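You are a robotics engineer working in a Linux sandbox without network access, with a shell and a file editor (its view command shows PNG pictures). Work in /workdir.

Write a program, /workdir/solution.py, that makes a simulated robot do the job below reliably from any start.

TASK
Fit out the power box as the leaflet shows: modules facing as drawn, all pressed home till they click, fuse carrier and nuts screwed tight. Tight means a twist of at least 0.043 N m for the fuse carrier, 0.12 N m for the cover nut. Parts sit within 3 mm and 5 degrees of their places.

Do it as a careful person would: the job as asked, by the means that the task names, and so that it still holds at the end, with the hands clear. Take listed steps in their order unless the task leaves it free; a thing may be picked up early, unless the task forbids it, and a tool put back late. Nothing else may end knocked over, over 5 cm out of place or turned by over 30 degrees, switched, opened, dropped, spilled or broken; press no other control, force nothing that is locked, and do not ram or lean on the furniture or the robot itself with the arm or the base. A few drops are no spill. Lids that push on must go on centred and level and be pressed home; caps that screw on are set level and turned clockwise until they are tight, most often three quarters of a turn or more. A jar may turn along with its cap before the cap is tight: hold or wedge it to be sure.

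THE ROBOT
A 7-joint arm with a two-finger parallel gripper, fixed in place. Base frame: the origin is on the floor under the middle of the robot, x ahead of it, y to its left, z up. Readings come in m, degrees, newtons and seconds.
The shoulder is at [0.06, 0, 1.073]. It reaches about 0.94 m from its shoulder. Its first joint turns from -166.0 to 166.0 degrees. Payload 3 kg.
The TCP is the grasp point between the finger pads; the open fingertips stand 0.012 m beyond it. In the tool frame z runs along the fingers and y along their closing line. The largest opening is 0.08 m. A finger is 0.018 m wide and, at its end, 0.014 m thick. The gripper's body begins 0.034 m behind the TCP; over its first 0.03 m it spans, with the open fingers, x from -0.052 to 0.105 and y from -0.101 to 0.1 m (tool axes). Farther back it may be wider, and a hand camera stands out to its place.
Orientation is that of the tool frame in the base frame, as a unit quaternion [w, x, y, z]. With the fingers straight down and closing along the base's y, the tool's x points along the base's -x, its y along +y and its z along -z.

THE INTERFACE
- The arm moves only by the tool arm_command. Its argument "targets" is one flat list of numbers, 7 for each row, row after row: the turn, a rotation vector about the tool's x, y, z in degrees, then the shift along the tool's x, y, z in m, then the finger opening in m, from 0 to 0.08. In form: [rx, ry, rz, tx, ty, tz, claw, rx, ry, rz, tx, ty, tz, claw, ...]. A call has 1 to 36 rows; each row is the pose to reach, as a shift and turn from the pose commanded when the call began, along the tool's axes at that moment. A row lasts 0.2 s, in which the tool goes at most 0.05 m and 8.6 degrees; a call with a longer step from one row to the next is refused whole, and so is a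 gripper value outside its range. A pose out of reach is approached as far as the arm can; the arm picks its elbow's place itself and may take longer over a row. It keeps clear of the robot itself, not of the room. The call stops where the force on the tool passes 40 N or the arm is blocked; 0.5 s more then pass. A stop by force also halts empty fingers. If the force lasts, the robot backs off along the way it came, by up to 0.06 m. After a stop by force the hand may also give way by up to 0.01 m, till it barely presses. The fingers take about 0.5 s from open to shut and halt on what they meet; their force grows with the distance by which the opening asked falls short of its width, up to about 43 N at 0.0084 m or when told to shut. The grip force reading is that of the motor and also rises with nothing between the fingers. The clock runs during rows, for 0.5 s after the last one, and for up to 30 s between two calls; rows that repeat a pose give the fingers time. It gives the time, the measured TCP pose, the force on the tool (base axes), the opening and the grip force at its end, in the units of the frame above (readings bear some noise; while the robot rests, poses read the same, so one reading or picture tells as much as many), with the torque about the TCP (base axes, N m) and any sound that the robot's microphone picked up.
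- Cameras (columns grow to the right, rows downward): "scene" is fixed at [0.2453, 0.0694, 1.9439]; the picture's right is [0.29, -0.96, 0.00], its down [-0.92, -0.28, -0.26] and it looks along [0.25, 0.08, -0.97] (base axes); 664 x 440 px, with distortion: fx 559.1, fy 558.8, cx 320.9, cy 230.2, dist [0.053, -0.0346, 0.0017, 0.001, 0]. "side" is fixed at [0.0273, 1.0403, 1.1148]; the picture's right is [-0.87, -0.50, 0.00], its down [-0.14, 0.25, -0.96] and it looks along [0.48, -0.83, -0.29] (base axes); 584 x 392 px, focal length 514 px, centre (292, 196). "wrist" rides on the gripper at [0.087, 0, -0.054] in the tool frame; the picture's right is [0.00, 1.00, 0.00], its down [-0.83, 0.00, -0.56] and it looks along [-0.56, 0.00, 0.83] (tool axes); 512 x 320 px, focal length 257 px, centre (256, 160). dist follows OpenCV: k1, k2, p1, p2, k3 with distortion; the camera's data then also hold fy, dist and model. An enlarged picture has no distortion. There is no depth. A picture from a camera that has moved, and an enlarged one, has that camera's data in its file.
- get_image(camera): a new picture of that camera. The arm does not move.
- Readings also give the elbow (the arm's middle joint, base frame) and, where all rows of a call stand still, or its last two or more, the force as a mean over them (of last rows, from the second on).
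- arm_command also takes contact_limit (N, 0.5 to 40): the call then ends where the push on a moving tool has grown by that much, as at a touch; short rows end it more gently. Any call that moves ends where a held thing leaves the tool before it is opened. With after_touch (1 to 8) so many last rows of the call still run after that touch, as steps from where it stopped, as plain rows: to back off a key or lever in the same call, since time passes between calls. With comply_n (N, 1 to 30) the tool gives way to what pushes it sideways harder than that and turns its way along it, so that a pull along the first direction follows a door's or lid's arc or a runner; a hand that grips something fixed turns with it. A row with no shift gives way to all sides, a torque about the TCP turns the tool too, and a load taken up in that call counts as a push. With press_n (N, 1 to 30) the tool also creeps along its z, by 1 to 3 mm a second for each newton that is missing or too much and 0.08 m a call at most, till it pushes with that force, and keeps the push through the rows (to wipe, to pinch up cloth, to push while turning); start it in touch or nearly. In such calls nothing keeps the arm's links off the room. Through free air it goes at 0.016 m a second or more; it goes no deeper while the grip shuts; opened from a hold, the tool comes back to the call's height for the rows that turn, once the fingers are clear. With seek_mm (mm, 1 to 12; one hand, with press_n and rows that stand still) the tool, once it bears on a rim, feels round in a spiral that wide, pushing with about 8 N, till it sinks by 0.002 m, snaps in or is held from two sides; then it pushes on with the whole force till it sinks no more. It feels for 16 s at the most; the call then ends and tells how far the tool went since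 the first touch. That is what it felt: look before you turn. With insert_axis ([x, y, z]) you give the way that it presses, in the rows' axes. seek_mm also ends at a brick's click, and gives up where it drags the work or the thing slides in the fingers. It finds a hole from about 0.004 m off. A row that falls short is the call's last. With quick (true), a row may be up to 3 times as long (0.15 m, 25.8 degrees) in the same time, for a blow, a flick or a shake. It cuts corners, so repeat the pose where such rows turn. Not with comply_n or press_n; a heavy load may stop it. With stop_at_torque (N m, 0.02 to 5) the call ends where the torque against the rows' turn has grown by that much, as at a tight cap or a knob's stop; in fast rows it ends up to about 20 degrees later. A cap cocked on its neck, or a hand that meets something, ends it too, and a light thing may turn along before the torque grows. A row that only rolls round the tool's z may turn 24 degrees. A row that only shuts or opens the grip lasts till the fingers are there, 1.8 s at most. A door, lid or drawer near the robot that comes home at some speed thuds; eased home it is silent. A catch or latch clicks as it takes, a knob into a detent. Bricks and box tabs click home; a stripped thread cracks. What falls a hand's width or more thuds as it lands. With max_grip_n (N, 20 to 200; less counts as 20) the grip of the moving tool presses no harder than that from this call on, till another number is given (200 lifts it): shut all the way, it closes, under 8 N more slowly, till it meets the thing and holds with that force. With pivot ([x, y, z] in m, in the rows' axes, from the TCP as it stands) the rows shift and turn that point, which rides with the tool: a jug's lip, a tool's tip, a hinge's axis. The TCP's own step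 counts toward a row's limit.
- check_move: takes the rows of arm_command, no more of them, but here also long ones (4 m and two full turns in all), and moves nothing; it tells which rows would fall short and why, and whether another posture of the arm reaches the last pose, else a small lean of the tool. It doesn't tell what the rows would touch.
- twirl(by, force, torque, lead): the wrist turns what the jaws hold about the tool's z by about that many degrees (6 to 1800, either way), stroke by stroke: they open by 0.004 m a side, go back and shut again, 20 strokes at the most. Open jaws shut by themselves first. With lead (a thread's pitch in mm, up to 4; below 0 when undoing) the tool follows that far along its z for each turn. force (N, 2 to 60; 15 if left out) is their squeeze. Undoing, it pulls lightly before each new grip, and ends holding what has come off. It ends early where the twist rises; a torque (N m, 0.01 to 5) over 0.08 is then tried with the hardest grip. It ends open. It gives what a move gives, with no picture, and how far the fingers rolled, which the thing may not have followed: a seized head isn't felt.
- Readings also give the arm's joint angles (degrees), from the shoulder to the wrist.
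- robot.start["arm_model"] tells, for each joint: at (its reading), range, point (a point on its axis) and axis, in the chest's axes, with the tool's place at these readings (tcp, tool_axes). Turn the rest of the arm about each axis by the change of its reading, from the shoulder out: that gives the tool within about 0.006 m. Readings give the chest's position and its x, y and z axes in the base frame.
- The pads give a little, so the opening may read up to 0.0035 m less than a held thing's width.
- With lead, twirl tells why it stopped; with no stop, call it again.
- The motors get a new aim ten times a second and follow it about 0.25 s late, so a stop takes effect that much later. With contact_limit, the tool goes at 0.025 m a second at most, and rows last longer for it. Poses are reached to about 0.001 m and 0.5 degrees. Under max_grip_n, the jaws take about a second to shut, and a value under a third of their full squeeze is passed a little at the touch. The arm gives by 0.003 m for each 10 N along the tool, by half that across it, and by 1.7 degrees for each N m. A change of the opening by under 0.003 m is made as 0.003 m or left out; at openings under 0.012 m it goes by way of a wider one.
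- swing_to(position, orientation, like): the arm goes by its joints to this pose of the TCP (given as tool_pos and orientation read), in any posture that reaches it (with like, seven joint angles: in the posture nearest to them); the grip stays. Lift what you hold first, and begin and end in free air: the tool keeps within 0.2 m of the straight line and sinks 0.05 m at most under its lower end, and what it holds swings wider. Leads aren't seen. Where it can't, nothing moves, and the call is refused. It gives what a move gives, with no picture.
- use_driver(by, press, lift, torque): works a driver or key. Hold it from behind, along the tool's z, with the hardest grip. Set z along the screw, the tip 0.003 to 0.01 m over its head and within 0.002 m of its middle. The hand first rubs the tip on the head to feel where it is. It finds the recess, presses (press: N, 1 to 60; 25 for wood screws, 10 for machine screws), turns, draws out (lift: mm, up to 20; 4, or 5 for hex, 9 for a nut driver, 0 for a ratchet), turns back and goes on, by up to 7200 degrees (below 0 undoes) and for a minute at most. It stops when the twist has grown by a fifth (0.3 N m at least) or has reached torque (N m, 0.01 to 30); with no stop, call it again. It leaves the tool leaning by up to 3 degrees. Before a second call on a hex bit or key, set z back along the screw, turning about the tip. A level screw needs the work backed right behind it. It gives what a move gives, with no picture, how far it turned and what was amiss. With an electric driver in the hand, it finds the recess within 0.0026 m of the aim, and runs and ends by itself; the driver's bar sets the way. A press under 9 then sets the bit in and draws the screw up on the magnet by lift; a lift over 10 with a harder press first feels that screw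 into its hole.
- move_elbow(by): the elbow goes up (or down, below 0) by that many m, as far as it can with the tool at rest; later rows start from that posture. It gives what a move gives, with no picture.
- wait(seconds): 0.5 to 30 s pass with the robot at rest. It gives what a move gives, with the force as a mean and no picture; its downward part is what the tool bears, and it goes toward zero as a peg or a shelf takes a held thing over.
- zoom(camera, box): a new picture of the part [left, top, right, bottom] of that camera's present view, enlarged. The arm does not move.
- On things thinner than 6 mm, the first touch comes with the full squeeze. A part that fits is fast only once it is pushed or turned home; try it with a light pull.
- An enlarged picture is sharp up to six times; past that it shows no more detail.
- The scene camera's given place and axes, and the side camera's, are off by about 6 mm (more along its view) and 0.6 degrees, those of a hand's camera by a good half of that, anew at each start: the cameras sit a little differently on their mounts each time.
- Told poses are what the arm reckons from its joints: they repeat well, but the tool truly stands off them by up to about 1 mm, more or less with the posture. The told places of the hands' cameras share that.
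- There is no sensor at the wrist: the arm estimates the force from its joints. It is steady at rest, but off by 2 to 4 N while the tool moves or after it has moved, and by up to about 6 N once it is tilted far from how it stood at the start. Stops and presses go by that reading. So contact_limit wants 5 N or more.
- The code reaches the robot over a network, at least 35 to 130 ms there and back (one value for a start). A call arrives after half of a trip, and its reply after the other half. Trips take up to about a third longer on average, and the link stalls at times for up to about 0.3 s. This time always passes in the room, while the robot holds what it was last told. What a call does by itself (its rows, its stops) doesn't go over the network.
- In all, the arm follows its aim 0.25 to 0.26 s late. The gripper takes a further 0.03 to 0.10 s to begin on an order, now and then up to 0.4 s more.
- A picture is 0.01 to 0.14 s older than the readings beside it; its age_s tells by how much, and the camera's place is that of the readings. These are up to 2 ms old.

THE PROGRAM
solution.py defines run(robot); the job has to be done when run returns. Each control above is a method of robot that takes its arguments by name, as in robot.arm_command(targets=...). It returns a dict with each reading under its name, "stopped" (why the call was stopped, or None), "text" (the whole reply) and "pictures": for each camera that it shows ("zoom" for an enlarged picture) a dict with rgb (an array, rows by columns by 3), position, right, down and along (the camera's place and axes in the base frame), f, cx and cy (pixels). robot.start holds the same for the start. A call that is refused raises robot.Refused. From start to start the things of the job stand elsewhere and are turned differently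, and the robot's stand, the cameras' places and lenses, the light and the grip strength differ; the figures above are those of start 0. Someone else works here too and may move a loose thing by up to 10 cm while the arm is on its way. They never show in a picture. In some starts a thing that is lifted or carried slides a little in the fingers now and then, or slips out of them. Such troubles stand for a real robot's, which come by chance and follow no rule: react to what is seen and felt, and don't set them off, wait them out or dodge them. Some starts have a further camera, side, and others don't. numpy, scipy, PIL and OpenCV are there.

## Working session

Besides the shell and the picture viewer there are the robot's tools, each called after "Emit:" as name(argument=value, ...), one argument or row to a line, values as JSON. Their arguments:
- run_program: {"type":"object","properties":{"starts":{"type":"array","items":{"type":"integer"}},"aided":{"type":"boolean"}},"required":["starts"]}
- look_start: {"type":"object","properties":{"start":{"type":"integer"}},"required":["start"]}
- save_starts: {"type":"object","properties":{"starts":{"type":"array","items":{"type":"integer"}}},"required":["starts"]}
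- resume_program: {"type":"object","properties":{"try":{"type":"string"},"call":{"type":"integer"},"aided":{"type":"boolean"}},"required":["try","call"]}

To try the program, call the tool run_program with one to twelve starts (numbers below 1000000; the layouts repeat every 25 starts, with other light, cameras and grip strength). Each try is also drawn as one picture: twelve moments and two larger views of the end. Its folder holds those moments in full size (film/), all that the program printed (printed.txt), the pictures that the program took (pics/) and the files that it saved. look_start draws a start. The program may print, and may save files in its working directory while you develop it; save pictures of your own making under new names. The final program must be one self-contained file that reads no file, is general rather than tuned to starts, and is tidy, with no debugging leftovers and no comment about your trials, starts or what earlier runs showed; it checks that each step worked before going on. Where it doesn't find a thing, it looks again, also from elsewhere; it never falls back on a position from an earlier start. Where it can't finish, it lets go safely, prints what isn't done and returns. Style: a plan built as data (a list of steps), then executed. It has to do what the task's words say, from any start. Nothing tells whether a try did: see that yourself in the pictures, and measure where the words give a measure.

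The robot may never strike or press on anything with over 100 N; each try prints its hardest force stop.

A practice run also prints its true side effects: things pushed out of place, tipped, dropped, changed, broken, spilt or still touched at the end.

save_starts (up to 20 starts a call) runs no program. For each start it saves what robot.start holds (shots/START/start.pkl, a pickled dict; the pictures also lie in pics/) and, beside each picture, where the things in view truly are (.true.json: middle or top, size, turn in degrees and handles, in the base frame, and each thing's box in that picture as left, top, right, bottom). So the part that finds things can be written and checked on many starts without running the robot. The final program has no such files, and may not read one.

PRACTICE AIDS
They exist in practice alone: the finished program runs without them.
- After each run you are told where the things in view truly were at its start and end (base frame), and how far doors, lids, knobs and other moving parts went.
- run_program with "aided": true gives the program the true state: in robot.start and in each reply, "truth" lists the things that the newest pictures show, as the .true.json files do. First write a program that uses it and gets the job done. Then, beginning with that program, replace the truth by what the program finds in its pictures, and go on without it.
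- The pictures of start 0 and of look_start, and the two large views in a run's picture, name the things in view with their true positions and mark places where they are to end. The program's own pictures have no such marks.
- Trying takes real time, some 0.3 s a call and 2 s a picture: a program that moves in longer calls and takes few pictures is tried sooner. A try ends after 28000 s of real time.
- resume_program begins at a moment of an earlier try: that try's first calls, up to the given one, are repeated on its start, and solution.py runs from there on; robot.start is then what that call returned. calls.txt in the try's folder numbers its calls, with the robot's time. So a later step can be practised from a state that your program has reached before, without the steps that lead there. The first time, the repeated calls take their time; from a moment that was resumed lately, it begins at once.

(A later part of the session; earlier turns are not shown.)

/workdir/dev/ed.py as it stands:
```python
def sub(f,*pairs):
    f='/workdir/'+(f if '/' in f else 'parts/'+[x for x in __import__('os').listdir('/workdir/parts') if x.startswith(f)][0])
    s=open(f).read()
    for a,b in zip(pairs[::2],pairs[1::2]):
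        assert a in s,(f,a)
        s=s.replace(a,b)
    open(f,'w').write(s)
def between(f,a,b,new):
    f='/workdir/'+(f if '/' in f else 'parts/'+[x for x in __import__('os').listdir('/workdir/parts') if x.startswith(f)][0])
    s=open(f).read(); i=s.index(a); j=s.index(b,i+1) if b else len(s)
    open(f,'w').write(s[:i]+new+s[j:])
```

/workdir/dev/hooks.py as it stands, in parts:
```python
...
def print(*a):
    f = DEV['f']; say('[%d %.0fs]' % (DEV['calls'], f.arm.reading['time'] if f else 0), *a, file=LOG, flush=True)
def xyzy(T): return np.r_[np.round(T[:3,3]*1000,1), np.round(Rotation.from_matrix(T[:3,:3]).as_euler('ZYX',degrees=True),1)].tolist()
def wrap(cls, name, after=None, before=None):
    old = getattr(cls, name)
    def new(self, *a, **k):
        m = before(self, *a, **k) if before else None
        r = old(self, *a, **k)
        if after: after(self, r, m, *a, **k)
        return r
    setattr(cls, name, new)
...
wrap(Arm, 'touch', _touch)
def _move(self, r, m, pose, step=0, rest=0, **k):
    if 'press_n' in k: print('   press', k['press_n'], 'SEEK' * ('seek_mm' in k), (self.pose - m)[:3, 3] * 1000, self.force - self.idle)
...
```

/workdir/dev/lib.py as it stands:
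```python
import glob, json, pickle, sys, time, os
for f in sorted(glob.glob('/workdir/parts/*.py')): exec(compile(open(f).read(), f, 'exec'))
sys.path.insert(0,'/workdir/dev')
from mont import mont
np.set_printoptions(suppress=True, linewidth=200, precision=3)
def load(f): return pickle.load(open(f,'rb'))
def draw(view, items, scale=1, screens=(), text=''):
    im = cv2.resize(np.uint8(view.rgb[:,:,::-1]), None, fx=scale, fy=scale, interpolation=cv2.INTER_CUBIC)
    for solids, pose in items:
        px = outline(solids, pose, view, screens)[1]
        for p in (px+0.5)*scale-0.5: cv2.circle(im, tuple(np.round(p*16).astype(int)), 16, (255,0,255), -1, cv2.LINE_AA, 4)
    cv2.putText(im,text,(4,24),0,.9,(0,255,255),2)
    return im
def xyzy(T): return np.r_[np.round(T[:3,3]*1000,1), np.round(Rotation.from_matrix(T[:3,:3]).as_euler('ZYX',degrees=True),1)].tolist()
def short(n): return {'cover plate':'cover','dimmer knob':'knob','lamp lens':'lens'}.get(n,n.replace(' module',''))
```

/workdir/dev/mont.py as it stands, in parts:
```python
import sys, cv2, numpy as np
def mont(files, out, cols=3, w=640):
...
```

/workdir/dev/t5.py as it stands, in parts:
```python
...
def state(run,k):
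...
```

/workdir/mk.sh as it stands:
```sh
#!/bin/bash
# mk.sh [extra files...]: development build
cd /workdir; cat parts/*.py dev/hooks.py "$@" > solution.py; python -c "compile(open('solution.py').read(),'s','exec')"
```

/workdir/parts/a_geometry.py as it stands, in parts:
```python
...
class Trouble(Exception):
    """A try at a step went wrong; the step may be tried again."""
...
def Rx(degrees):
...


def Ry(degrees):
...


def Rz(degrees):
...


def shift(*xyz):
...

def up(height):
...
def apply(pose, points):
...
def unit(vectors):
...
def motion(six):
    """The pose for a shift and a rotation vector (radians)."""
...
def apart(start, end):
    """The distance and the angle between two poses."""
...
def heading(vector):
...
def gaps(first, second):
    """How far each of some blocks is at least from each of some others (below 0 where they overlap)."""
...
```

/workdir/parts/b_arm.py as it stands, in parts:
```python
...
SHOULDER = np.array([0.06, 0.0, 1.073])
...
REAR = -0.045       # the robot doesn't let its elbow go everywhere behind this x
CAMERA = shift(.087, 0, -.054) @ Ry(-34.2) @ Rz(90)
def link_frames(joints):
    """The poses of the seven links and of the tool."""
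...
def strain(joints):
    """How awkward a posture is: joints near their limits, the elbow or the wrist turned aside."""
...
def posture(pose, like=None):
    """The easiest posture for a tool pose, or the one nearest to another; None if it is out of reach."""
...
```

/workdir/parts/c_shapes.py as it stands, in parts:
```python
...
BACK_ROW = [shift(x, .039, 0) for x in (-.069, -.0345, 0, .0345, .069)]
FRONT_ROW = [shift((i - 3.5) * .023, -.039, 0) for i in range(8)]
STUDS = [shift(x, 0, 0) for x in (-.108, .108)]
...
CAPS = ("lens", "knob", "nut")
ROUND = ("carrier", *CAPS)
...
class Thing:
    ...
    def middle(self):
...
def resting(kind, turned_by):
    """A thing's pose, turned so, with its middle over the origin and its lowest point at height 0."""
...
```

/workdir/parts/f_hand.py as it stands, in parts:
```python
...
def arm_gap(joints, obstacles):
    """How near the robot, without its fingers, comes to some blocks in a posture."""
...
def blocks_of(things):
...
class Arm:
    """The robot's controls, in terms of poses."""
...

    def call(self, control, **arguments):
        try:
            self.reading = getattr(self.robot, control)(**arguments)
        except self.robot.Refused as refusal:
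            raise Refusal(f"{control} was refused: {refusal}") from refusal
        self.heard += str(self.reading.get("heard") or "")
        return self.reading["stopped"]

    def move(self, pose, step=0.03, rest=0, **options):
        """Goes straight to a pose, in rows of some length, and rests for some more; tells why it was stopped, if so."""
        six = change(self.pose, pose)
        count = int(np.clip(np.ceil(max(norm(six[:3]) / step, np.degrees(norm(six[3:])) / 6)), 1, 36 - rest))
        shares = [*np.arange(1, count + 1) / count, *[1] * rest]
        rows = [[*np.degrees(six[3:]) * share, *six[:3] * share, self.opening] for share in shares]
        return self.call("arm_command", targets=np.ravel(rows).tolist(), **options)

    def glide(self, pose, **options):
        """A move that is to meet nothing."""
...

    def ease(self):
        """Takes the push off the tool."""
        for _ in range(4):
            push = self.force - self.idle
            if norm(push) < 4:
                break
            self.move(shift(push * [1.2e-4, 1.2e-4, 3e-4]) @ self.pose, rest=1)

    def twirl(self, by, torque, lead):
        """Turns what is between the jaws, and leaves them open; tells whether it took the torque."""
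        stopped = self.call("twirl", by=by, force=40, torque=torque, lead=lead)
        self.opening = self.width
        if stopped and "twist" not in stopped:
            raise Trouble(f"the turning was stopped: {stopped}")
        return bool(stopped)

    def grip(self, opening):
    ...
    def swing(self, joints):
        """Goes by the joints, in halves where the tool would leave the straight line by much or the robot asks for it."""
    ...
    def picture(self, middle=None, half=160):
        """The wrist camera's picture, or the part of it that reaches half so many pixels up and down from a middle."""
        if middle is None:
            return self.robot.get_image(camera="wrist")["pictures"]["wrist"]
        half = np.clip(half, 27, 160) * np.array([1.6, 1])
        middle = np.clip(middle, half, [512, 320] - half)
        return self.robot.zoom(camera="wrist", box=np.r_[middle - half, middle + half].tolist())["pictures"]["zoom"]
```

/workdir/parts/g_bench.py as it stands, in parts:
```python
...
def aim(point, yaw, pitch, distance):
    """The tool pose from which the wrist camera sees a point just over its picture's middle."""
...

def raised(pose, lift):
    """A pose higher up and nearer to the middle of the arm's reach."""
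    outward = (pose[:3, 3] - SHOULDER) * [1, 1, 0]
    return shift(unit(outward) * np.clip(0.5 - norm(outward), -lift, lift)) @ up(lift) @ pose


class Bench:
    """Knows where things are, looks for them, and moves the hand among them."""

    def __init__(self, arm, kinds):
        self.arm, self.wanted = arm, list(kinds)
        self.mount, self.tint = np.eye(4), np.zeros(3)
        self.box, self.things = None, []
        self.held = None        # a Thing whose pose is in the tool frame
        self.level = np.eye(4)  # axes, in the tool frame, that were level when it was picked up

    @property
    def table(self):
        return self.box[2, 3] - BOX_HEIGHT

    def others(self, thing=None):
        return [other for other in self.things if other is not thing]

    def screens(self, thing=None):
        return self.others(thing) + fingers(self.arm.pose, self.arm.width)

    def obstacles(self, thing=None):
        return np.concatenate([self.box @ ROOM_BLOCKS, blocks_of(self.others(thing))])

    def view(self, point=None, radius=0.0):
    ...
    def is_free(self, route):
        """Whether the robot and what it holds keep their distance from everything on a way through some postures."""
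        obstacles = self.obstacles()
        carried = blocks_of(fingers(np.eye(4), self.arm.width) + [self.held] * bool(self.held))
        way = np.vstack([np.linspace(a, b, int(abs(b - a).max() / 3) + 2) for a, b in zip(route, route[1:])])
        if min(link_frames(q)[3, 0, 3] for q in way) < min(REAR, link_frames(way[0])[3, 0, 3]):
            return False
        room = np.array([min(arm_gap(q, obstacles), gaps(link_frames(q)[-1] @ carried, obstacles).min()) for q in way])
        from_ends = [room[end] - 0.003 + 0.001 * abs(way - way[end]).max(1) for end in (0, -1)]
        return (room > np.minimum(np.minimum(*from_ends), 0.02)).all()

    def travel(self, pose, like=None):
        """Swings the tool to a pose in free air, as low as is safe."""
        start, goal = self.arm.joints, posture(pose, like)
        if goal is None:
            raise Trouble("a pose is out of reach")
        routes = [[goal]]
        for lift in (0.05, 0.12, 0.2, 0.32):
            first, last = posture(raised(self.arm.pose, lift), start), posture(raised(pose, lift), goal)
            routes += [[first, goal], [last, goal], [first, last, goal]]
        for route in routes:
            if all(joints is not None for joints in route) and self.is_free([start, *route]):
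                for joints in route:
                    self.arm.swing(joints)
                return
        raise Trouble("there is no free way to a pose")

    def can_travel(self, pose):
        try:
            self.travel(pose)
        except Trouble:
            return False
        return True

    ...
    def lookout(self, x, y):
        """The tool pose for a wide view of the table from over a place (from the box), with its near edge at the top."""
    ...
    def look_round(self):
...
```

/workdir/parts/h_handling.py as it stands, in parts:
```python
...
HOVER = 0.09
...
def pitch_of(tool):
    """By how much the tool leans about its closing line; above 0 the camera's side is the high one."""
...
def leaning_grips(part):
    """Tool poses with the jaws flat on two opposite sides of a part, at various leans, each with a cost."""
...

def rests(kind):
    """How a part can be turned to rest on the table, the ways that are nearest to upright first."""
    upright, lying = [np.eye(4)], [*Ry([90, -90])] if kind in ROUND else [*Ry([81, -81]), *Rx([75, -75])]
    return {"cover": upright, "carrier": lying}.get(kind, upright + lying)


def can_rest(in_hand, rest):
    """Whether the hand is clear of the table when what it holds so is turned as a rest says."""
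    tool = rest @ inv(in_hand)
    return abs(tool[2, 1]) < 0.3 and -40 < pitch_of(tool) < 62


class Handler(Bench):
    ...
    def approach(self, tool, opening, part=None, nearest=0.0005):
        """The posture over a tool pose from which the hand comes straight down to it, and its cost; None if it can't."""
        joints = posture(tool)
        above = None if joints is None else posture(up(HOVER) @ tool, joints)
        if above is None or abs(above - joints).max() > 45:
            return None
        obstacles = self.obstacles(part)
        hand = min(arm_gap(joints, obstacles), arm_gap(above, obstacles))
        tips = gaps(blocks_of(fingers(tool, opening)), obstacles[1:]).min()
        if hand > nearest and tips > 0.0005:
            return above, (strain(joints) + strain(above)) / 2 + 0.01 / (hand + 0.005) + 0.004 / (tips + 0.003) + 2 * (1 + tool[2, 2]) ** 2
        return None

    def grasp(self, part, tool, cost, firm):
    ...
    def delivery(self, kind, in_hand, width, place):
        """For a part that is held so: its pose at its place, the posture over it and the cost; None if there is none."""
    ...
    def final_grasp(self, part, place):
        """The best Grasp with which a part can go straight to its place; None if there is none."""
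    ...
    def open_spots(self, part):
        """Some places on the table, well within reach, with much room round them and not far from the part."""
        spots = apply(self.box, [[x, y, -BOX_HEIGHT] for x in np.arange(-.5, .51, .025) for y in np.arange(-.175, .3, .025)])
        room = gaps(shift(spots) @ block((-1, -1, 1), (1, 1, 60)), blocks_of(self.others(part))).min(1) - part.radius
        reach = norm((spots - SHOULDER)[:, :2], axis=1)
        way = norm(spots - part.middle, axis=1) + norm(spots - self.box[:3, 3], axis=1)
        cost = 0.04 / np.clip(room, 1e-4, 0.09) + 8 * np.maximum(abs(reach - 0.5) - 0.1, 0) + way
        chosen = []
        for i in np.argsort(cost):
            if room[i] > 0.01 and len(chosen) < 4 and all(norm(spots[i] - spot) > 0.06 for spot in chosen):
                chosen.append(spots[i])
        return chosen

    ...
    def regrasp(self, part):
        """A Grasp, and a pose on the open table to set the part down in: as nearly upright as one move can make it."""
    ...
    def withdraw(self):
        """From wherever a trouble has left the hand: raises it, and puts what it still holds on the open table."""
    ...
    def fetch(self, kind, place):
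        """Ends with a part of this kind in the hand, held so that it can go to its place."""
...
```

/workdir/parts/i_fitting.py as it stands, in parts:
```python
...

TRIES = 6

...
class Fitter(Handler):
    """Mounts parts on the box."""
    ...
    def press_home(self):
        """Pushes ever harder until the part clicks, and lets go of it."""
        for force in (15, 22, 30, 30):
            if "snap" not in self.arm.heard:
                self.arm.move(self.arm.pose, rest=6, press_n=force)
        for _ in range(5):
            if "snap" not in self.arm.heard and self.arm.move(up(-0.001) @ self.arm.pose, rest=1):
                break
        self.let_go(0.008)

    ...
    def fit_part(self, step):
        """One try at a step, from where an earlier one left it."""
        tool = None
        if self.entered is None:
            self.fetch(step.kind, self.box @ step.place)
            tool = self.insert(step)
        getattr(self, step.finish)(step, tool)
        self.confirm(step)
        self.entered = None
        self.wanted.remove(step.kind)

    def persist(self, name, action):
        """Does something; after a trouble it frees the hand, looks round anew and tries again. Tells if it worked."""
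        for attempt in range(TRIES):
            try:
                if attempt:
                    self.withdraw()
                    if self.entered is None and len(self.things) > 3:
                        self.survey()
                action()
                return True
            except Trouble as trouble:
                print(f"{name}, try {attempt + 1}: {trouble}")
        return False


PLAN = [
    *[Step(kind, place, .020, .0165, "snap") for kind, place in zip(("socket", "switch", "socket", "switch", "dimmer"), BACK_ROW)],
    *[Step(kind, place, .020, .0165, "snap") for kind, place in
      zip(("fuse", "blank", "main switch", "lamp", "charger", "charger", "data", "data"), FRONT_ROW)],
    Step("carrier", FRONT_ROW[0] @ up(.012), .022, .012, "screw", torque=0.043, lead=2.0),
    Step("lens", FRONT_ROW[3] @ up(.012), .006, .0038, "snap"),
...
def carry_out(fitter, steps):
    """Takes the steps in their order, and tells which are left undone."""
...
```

```bash
cd /workdir; python - <<'E'
exec(open('dev/ed.py').read())
between('f','    def ease(self):','    def twirl','''    def ease(self):
        """Takes most of the downward push off the tool; the force reading is too rough to take all of it off."""
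        for _ in range(3):
            push = (self.force - self.idle)[2]
            if push < 10:
                break
            self.move(up(2.3e-4 * (push - 6)) @ self.pose, rest=1)

''')
sub('f','''    def call(self, control''','''    @property
    def clicked(self):
        """Whether a catch was heard to take, and not to let go again."""
        return self.heard.rfind("snap") > self.heard.rfind("pop")

    def call(self, control''')
sub('i','"snap" not in self.arm.heard','not self.arm.clicked','TRIES = 6','TRIES = 10',
'''                print(f"{name}, try {attempt + 1}: {trouble}")
''','''                print(f"{name}, try {attempt + 1}: {trouble}")
                self.shunned.append(self.goal)
''','''        self.wanted.remove(step.kind)
''','''        self.wanted.remove(step.kind)
        self.shunned = []
''')
between('g','def raised(','class Bench','''def ways_out(pose, joints):
    """Postures higher up than a pose and nearer to the middle of the arm's reach, the nearest first."""
    outward = (pose[:3, 3] - SHOULDER) * [1, 1, 0]
    poses = [shift(unit(outward) * np.clip(0.5 - norm(outward), -inward, inward)) @ up(lift) @ pose
             for lift, inward in ((.05, .05), (0, .08), (.12, .12), (.12, 0), (.2, .2), (.32, .32))]
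    return [[]] + [[way] for pose in poses if (way := posture(pose, joints)) is not None]


''')
between('g','''        start, goal = self.arm.joints''','    def can_travel','''        self.goal, start, end = pose, self.arm.joints, posture(pose, like)
        if end is None:
            raise Trouble("a pose is out of reach")
        routes = [[start, *first, *last, end] for first in ways_out(self.arm.pose, start) for last in ways_out(pose, end)]
        route = next(filter(self.is_free, sorted(routes, key=lambda route: norm(np.diff(route, axis=0), axis=1).sum())), None)
        if route is None:
            raise Trouble("there is no free way to a pose")
        for joints in route[1:]:
            self.arm.swing(joints)

''')
between('g','''        if min(link_frames(q)[3, 0, 3]''','    def travel','''
        def room(joints):
            frames = link_frames(joints)
            return min(arm_gap(joints, obstacles), gaps(frames[-1] @ carried, obstacles).min(), frames[3, 0, 3] - REAR + 0.02)

        needed = np.min([room(way[end]) - 0.003 + 0.001 * abs(way - way[end]).max(1) for end in (0, -1)], 0)
        return all(room(joints) > min(least, 0.02) for joints, least in zip(way, needed))

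''')
sub('g','''        self.level = np.eye(4) ''','''        self.goal = np.eye(4)   # where the hand set out for last
        self.shunned = []       # such goals after which the present step went wrong
        self.level = np.eye(4) ''')
sub('h','''        if hand > nearest and tips > 0.0005:
            return above, (strain(joints) + strain(above)) / 2 + 0.01 / (hand + 0.005) + 0.004 / (tips + 0.003) + 2 * (1 + tool[2, 2]) ** 2
        return None
''','''        if hand < nearest or tips < 0.0005:
            return None
        cost = (strain(joints) + strain(above)) / 2 + 0.01 / (hand + 0.005) + 0.004 / (tips + 0.003) + 2 * (1 + tool[2, 2]) ** 2
        return above, cost + sum(distance < 0.02 and angle < 12 for distance, angle in (apart(goal, up(HOVER) @ tool) for goal in self.shunned))
''','''    upright, lying = [np.eye(4)], [*Ry([90, -90])] if kind in ROUND else [*Ry([81, -81]), *Rx([75, -75])]
    return {"cover": upright, "carrier": lying}.get(kind, upright + lying)
''','''    upright, lying = [np.eye(4)], [*Ry([90, -90])] if kind in ROUND else [*Ry([81, -81]), *Rx([75, -75])]
    toppling = [*Ry([103, -103]), *Rx([103, -103])]     # from there it settles on its side
    return {"cover": upright, "carrier": lying + toppling}.get(kind, upright + lying + toppling)
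''','np.arange(-.175, .3, .025)','np.arange(-.15, .3, .025)')
sub('dev/hooks.py',"def _move(self,","""wrap(Arm, 'ease', lambda s, r, m: print('   ease', m[0], s.force - s.idle, '%.1f' % ((s.pose - m[1])[2, 3] * 1000)), lambda s: (s.force - s.idle, s.pose))
def _move(self,""")
E
cat > dev/t9.py <<'E'
exec(open('/workdir/dev/t5.py').read().split("if __name__")[0])
from multiprocessing import Pool
def one(a):
    s,seed=a; rng=np.random.default_rng(seed); f=state(f'024_start{s}',int(rng.integers(0,10)))
    kind=rng.choice(['charger','switch','lamp','socket','dimmer','carrier','nut','knob','lens'])
    rest=[Rx(180),Rx(180),Ry(90) if kind in ROUND else Ry(81),Ry(90) if kind in ROUND else Rx(76)][rng.integers(4)]
    while True:
        pose=f.box@shift(rng.uniform(-.45,.4),rng.uniform(-.21,.15),-.045)@Rz(rng.uniform(0,360))@resting(kind,rest)
        p=Thing(kind,pose); r=norm((p.middle-SHOULDER)[:2]); g=gaps(p.blocks,blocks_of(f.things)).min()
        if r<.8 and g>.012: break
    f.things.append(p); log=[round(p.tilt)]; place=f.box@(next(x for x in PLAN if x.kind==kind).place); t=time.time()
    for i in range(5):
        if f.final_grasp(p,place): return 'ok%d'%i,s,kind,log,time.time()-t
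        try: g,pose=f.regrasp(p)
        except Trouble: return 'noway',s,kind,log,time.time()-t
        p.pose=pose
        if 95<p.tilt<110:
            ax=np.cross([0,0,1],pose[:3,2]); R=motion(np.r_[0,0,0,unit(ax)*np.radians((90 if kind in ROUND else 81 if abs(pose[2,0])>.5 else 76)-p.tilt)])@shift(-pose[:3,3])@pose
            p.pose=shift(*p.middle[:2],f.table)@resting(kind,R)
        log.append(round(p.tilt))
    return 'loop',s,kind,log,time.time()-t
if __name__=='__main__':
    with Pool(2) as P: R=P.map(one,[(s,1000*s+i) for s in (0,3,5,9,10,16,23,24) for i in range(14)],1)
    from collections import Counter; print(Counter(r[0] for r in R), max(r[-1] for r in R), np.mean([r[-1] for r in R]))
    print(Counter((r[2],tuple(r[3])) for r in R if r[3][0]==180))
    for r in R:
        if r[0] in('noway','loop'): print(*r)
E
export OMP_NUM_THREADS=1; time python dev/t9.py
```

```text
Counter({'ok2': 35, 'loop': 32, 'ok1': 29, 'ok3': 12, 'ok0': 3, 'ok4': 1}) 18.657565355300903 4.89142664202622
Counter({(np.str_('dimmer'), (180, 81, 0)): 7, (np.str_('knob'), (180, 90, 90, 90, 90, 90)): 6, (np.str_('carrier'), (180, 90)): 5, (np.str_('lamp'), (180, 81, 0)): 4, (np.str_('charger'), (180, 81, 0)): 4, (np.str_('socket'), (180, 81, 0)): 4, (np.str_('lens'), (180, 90, 90, 90, 90, 90)): 3, (np.str_('switch'), (180, 180, 81, 0)): 3, (np.str_('nut'), (180, 90, 90, 90, 90, 90)): 3, (np.str_('lens'), (180, 180, 90, 90, 90, 90)): 2, (np.str_('charger'), (180, 180, 81, 0)): 2, (np.str_('switch'), (180, 81, 0)): 1, (np.str_('charger'), (180, 81, 81, 0)): 1, (np.str_('socket'), (180, 76, 0)): 1, (np.str_('lamp'), (180, 81, 81, 0)): 1, (np.str_('dimmer'), (180, 81, 81, 0)): 1, (np.str_('lamp'), (180, 76, 0)): 1, (np.str_('switch'), (180, 81, 81, 0)): 1, (np.str_('dimmer'), (180, 180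, 81, 0)): 1, (np.str_('switch'), (180, 81, 81, 81, 0)): 1, (np.str_('carrier'), (180, 180, 90, 90, 90, 90)): 1, (np.str_('switch'), (180, 76, 0)): 1, (np.str_('lamp'), (180, 180, 81, 0)): 1, (np.str_('socket'), (180, 180, 81, 0)): 1, (np.str_('carrier'), (180, 180, 90)): 1})
loop 0 lens [90, 90, 90, 90, 90, 90] 13.246879816055298
loop 0 knob [180, 90, 90, 90, 90, 90] 12.575272798538208
loop 0 knob [90, 90, 90, 90, 90, 90] 12.984454154968262
loop 0 lens [180, 180, 90, 90, 90, 90] 11.911102533340454
loop 0 knob [90, 90, 90, 90, 90, 90] 13.621533632278442
loop 3 lens [180, 90, 90, 90, 90, 90] 9.751574039459229
loop 3 knob [180, 90, 90, 90, 90, 90] 10.203923463821411
loop 3 knob [180, 90, 90, 90, 90, 90] 10.949492454528809
loop 3 knob [90, 90, 90, 90, 90, 90] 10.811419486999512
loop 3 knob [90, 90, 90, 90, 90, 90] 10.936748266220093
loop 5 knob [180, 90, 90, 90, 90, 90] 6.124763488769531
loop 5 lens [90, 90, 90, 90, 90, 90] 12.124158143997192
loop 5 knob [90, 90, 90, 90, 90, 90] 12.053942680358887
loop 5 knob [90, 90, 90, 90, 90, 90] 11.906545162200928
loop 9 lens [90, 90, 90, 90, 90, 90] 9.536239862442017
loop 9 knob [90, 90, 90, 90, 90, 90] 12.565572261810303
loop 9 nut [90, 90, 90, 90, 90, 90] 11.61348843574524
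loop 9 knob [180, 90, 90, 90, 90, 90] 8.661840438842773
loop 9 nut [90, 90, 90, 90, 90, 90] 11.595167398452759
loop 9 nut [90, 90, 90, 90, 90, 90] 9.924602031707764
loop 10 nut [180, 90, 90, 90, 90, 90] 7.869175910949707
loop 10 nut [180, 90, 90, 90, 90, 90] 11.910759687423706
loop 10 knob [180, 90, 90, 90, 90, 90] 9.635887384414673
loop 10 knob [90, 90, 90, 90, 90, 90] 18.657565355300903
loop 16 carrier [180, 180, 90, 90, 90, 90] 10.071951389312744
loop 23 nut [90, 90, 90, 90, 90, 90] 16.7659273147583
loop 23 lens [180, 90, 90, 90, 90, 90] 9.277234315872192
loop 23 lens [180, 90, 90, 90, 90, 90] 11.309496641159058
loop 24 lens [90, 90, 90, 90, 90, 90] 10.209091186523438
loop 24 nut [180, 90, 90, 90, 90, 90] 10.365725040435791
loop 24 lens [180, 180, 90, 90, 90, 90] 11.557334899902344
loop 24 nut [90, 90, 90, 90, 90, 90] 16.65347409248352
real	4m36.525s
user	8m48.253s
sys	0m13.634s
```

```bash
cd /workdir; python - <<'E'
exec(open('dev/ed.py').read())
between('h','def rests(kind):','def can_rest','''def rests(kind):
    """How a part can be turned to be let go of on the table, those ways first that leave it nearest to upright."""
    if kind in CAPS:
        return Ry([0, 20, -20, 32, -32, 90, -90, 110, -110])        # from a slant it settles on its foot or its side
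    if kind == "carrier":
        return Ry([90, -90, 110, -110])
    return [np.eye(4)] if kind == "cover" else [*Ry([0, 81, -81]), *Rx([75, -75]), *Ry([103, -103]), *Rx([103, -103])]


''')
sub('dev/t9.py',"        log.append(round(p.tilt))","        if 15<p.tilt<40: p.pose=shift(*p.middle[:2],f.table)@resting(kind,np.eye(4))\n        log.append(round(p.tilt))","95<p.tilt<110","95<p.tilt<115","['charger','switch','lamp','socket','dimmer','carrier','nut','knob','lens']","['carrier','carrier','nut','knob','lens']","range(14)","range(8)")
E
export OMP_NUM_THREADS=1; time python dev/t9.py
cat > dev/t8.py <<'E'
exec(open('/workdir/dev/t5.py').read().split("if __name__")[0])
for s in (0,3,5,9,10,14,16,17,23,24):
    f=state(f'024_start{s}',10); f.things=[t for t in f.things if t.kind!='charger' or t.mounted]
    f.things+=[Thing(st.kind,f.box@st.place,mounted=True) for st in PLAN[10:13]]
    out=[]
    for pt in (25,35,45,52,60,-25,-35):
        p=Thing('carrier',f.box@shift(0,-.17,-.045)@resting('carrier',Ry(90)))
        for tool,c in leaning_grips(p):
            if abs(pitch_of(tool)-pt)<1 and c==0 and abs(pitch_of(inv(p.pose)@tool))<75:
                w=f.delivery('carrier',inv(tool)@p.pose,.016,f.box@PLAN[13].place); out.append((pt,round(pitch_of(inv(p.pose)@tool)),w and round(w[2],1)))
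    print(s,np.round(f.box[:2,3],2),[tuple(float(x) if x else x for x in o) for o in out])
E
python dev/t8.py
```

```text
Counter({'ok2': 26, 'ok1': 19, 'ok0': 9, 'ok3': 8, 'loop': 1, 'ok4': 1}) 31.669214963912964 11.682251837104559
Counter({(np.str_('carrier'), (180, 90)): 6, (np.str_('carrier'), (180, 180, 90)): 6, (np.str_('lens'), (180, 90, 0)): 4, (np.str_('nut'), (180, 90, 0)): 3, (np.str_('nut'), (180, 180, 90, 0)): 3, (np.str_('carrier'), (180, 90, 90)): 3, (np.str_('knob'), (180, 90, 0)): 3, (np.str_('lens'), (180, 180, 90, 0)): 2, (np.str_('knob'), (180, 180, 90, 0)): 2, (np.str_('carrier'), (180, 180, 90, 90)): 1, (np.str_('lens'), (180, 180, 180, 180, 180, 180)): 1, (np.str_('nut'), (180, 180, 90, 90, 0)): 1})
loop 5 lens [180, 180, 180, 180, 180, 180] 9.492812633514404
0 [0.54 0.1 ] [(25.0, -65.0, 2.8), (35.0, -55.0, 1.9), (45.0, -45.0, 1.6), (52.0, -38.0, 1.4), (60.0, -30.0, 1.3), (-25.0, 65.0, 1.9), (-35.0, 55.0, 1.5)]
3 [0.59 0.05] [(25.0, -65.0, 3.2), (35.0, -55.0, 1.9), (45.0, -45.0, 1.6), (52.0, -38.0, 1.5), (60.0, -30.0, 1.3), (-25.0, 65.0, 1.9), (-35.0, 55.0, 1.5)]
5 [ 0.53 -0.38] [(25.0, -65.0, 3.1), (35.0, -55.0, 1.9), (45.0, -45.0, 1.5), (52.0, -38.0, 1.3), (60.0, -30.0, 1.2), (-25.0, 65.0, 1.9), (-35.0, 55.0, 1.5)]
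9 [0.45 0.46] [(25.0, -65.0, 3.3), (35.0, -55.0, 2.2), (45.0, -45.0, 1.8), (52.0, -38.0, 1.5), (60.0, -30.0, 1.2), (-25.0, 65.0, 1.9), (-35.0, 55.0, 1.5)]
10 [0.38 0.38] [(25.0, -65.0, 2.9), (35.0, -55.0, 2.0), (45.0, -45.0, 1.6), (52.0, -38.0, 1.5), (60.0, -30.0, 1.3), (-25.0, 65.0, 1.9), (-35.0, 55.0, 1.5)]
14 [0.59 0.15] [(25.0, -65.0, 2.9), (35.0, -55.0, 1.9), (45.0, -45.0, 1.6), (52.0, -38.0, 1.4), (60.0, -30.0, 1.3), (-25.0, 65.0, 1.9), (-35.0, 55.0, 1.4)]
16 [0.59 0.1 ] [(25.0, -65.0, 2.9), (35.0, -55.0, 1.9), (45.0, -45.0, 1.6), (52.0, -38.0, 1.4), (60.0, -30.0, 1.3), (-25.0, 65.0, 1.9), (-35.0, 55.0, 1.5)]
17 [0.53 0.38] [(25.0, -65.0, 3.3), (35.0, -55.0, 2.3), (45.0, -45.0, 1.6), (52.0, -38.0, 1.5), (60.0, -30.0, 1.2), (-25.0, 65.0, 1.9), (-35.0, 55.0, 1.5)]
23 [0.64 0.15] [(25.0, -65.0, 3.2), (35.0, -55.0, 1.9), (45.0, -45.0, 1.5), (52.0, -38.0, 1.3), (60.0, -30.0, 1.2), (-25.0, 65.0, 1.9), (-35.0, 55.0, 1.4)]
24 [0.59 0.1 ] [(25.0, -65.0, 2.9), (35.0, -55.0, 1.9), (45.0, -45.0, 1.6), (52.0, -38.0, 1.4), (60.0, -30.0, 1.3), (-25.0, 65.0, 1.9), (-35.0, 55.0, 1.5)]
real	6m16.697s
user	12m11.785s
sys	0m7.652s
```

```bash
cd /workdir; python - <<'E'
exec(open('dev/ed.py').read())
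sub('h','Ry([0, 20, -20, 32, -32, 90, -90, 110, -110])        #','Ry([0, 20, -20, 32, -32, 90, -90, 110, -110, 130, -130])     #')
E
ls runs/024_start9/p00[01]*.pkl | head; cat > dev/t8.py <<'E'
exec(open('/workdir/dev/lib.py').read())
ims=[]
for r,n in (('024_start9',0),('024_start14',1),('024_start3',2),('024_start23',3)):
    fs=sorted(glob.glob(f'/workdir/runs/{r}/p*.pkl')); d=load(fs[1+n%3]); ims.append(d['rgb'][:,:,::-1])
for r,k in (('024_start9','0584'),('024_start14','0591')):
    fs=[f for f in sorted(glob.glob(f'/workdir/runs/{r}/p*.pkl')) if f[-8:-4]>=k]
    for f in fs:
        d=load(f)
        if d['f']<260: ims.append(d['rgb'][:,:,::-1]); break
ims=[cv2.resize(i,(512,320)) for i in ims]
cv2.imwrite('/workdir/v/a.png',np.vstack([np.hstack(ims[i:i+2]) for i in (0,2,4)]))
E
python dev/t8.py
```

```text
runs/024_start9/p0002.pkl
runs/024_start9/p0004.pkl
runs/024_start9/p0006.pkl
runs/024_start9/p0008.pkl
runs/024_start9/p0010.pkl
runs/024_start9/p0012.pkl
runs/024_start9/p0013.pkl
runs/024_start9/p0016.pkl
runs/024_start9/p0017.pkl
runs/024_start9/p0018.pkl
```

View /workdir/v/a.png

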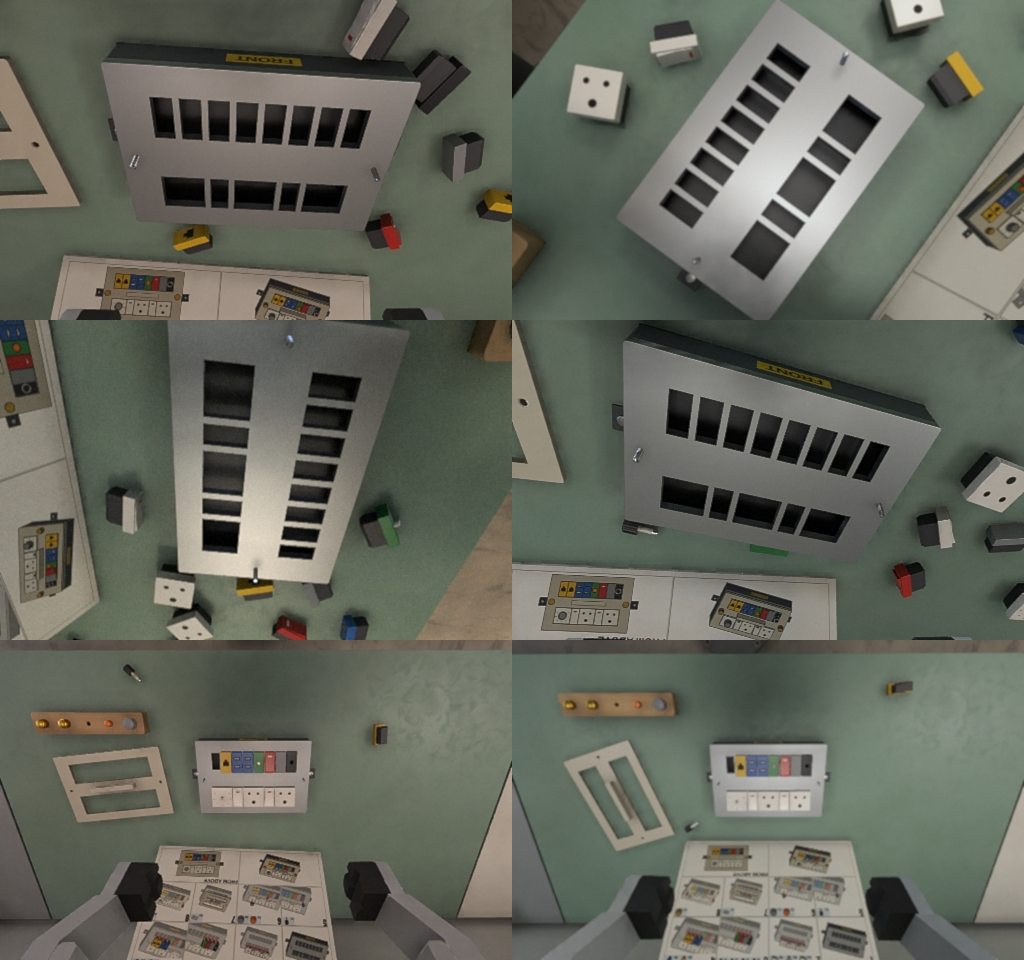

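```bash
cd /workdir; cat > dev/x2.py <<'E'
def dev_run(robot):
    f = Fitter(Arm(robot), [s.kind for s in PLAN]); arm = f.arm
    seed = int(abs(arm.joints[0]) * 10 + abs(arm.joints[3]) * 1000 + robot.start['pictures']['wrist']['rgb'].sum() % 1000); rng = np.random.default_rng(seed)
    f.look_round()
    n = int(rng.choice([0, 2, 4, 5, 6, 7]))
    carry_out(f, PLAN[:n])
    def shot(name, point, radius):
        local = apply(inv(arm.pose @ CAMERA @ f.mount), point); half = np.clip(radius / local[2] * 257, 27, 160) * np.array([1.6, 1])
        mid = np.clip(local[:2] / local[2] * 257 + [256, 160], half, [512, 320] - half)
        r = robot.zoom(camera='wrist', box=np.r_[mid - half, mid + half].tolist()); DEV['calls'] += 1
        pickle.dump(dict(r['pictures']['zoom'], truth=r.get('truth'), tool=arm.pose, width=arm.width, mount=f.mount, tint=f.tint, box=f.box, things=[(t.kind, t.pose, t.mounted) for t in f.things], held=None), open(name + '.pkl', 'wb'))
        return r
    f.travel(f.lookout(0, -0.16)); shot('d_ref', f.box[:3, 3], .1)
    kinds = [s.kind for s in PLAN[n:13]]; rng.shuffle(kinds); kinds = kinds[:3] + [['carrier', 'lens', 'knob', 'nut'][rng.integers(4)]]
    for i, (kind, x) in enumerate(zip(kinds, rng.permutation([-.085, -.03, .03, .085]))):
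        try:
            step = next(s for s in PLAN if s.kind == kind)
            f.fetch(kind, f.box @ step.place)
            place = f.box @ shift(x, rng.uniform(-.05, .05), .012)
            pose, above, _ = f.delivery(kind, f.held.pose, arm.width, place @ up(.02))
            tool = up(HOVER - .03) @ pose @ inv(f.held.pose); d = np.r_[unit(rng.normal(size=2)) * .02, 0]
            f.travel(shift(-d) @ up(.02) @ tool); arm.glide(shift(-d) @ tool)
            local = tool[:3, :3].T @ d; w = arm.width + .02
            arm.call('arm_command', targets=[v for k, o in ((.6, w), (1.2, w), (1.8, w), (2.4, w), (2.4, w)) for v in (0, 0, 0, *(local * k), o)])
            f.held = None; arm.opening = w; arm.grip(.08); f.wanted.remove(kind)
            print('DROP', i, kind, xyzy(inv(f.box) @ pose))
            f.travel(f.lookout(0, -0.16)); r = shot('d%d_%s_top' % (i, kind.replace(' ', '-')), f.box[:3, 3], .1)
            shot('d%d_%s_near' % (i, kind.replace(' ', '-')), place[:3, 3], .06)
            if f.can_travel(aim(place[:3, 3], heading(place[:3, 3] - SHOULDER) + rng.uniform(-60, 60), 0, .19)): shot('d%d_%s_close' % (i, kind.replace(' ', '-')), place[:3, 3], .06)
        except Trouble as e:
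            print('TROUBLE', e); f.withdraw()
E
./mk.sh dev/x2.py
```

```text
(no output)
```

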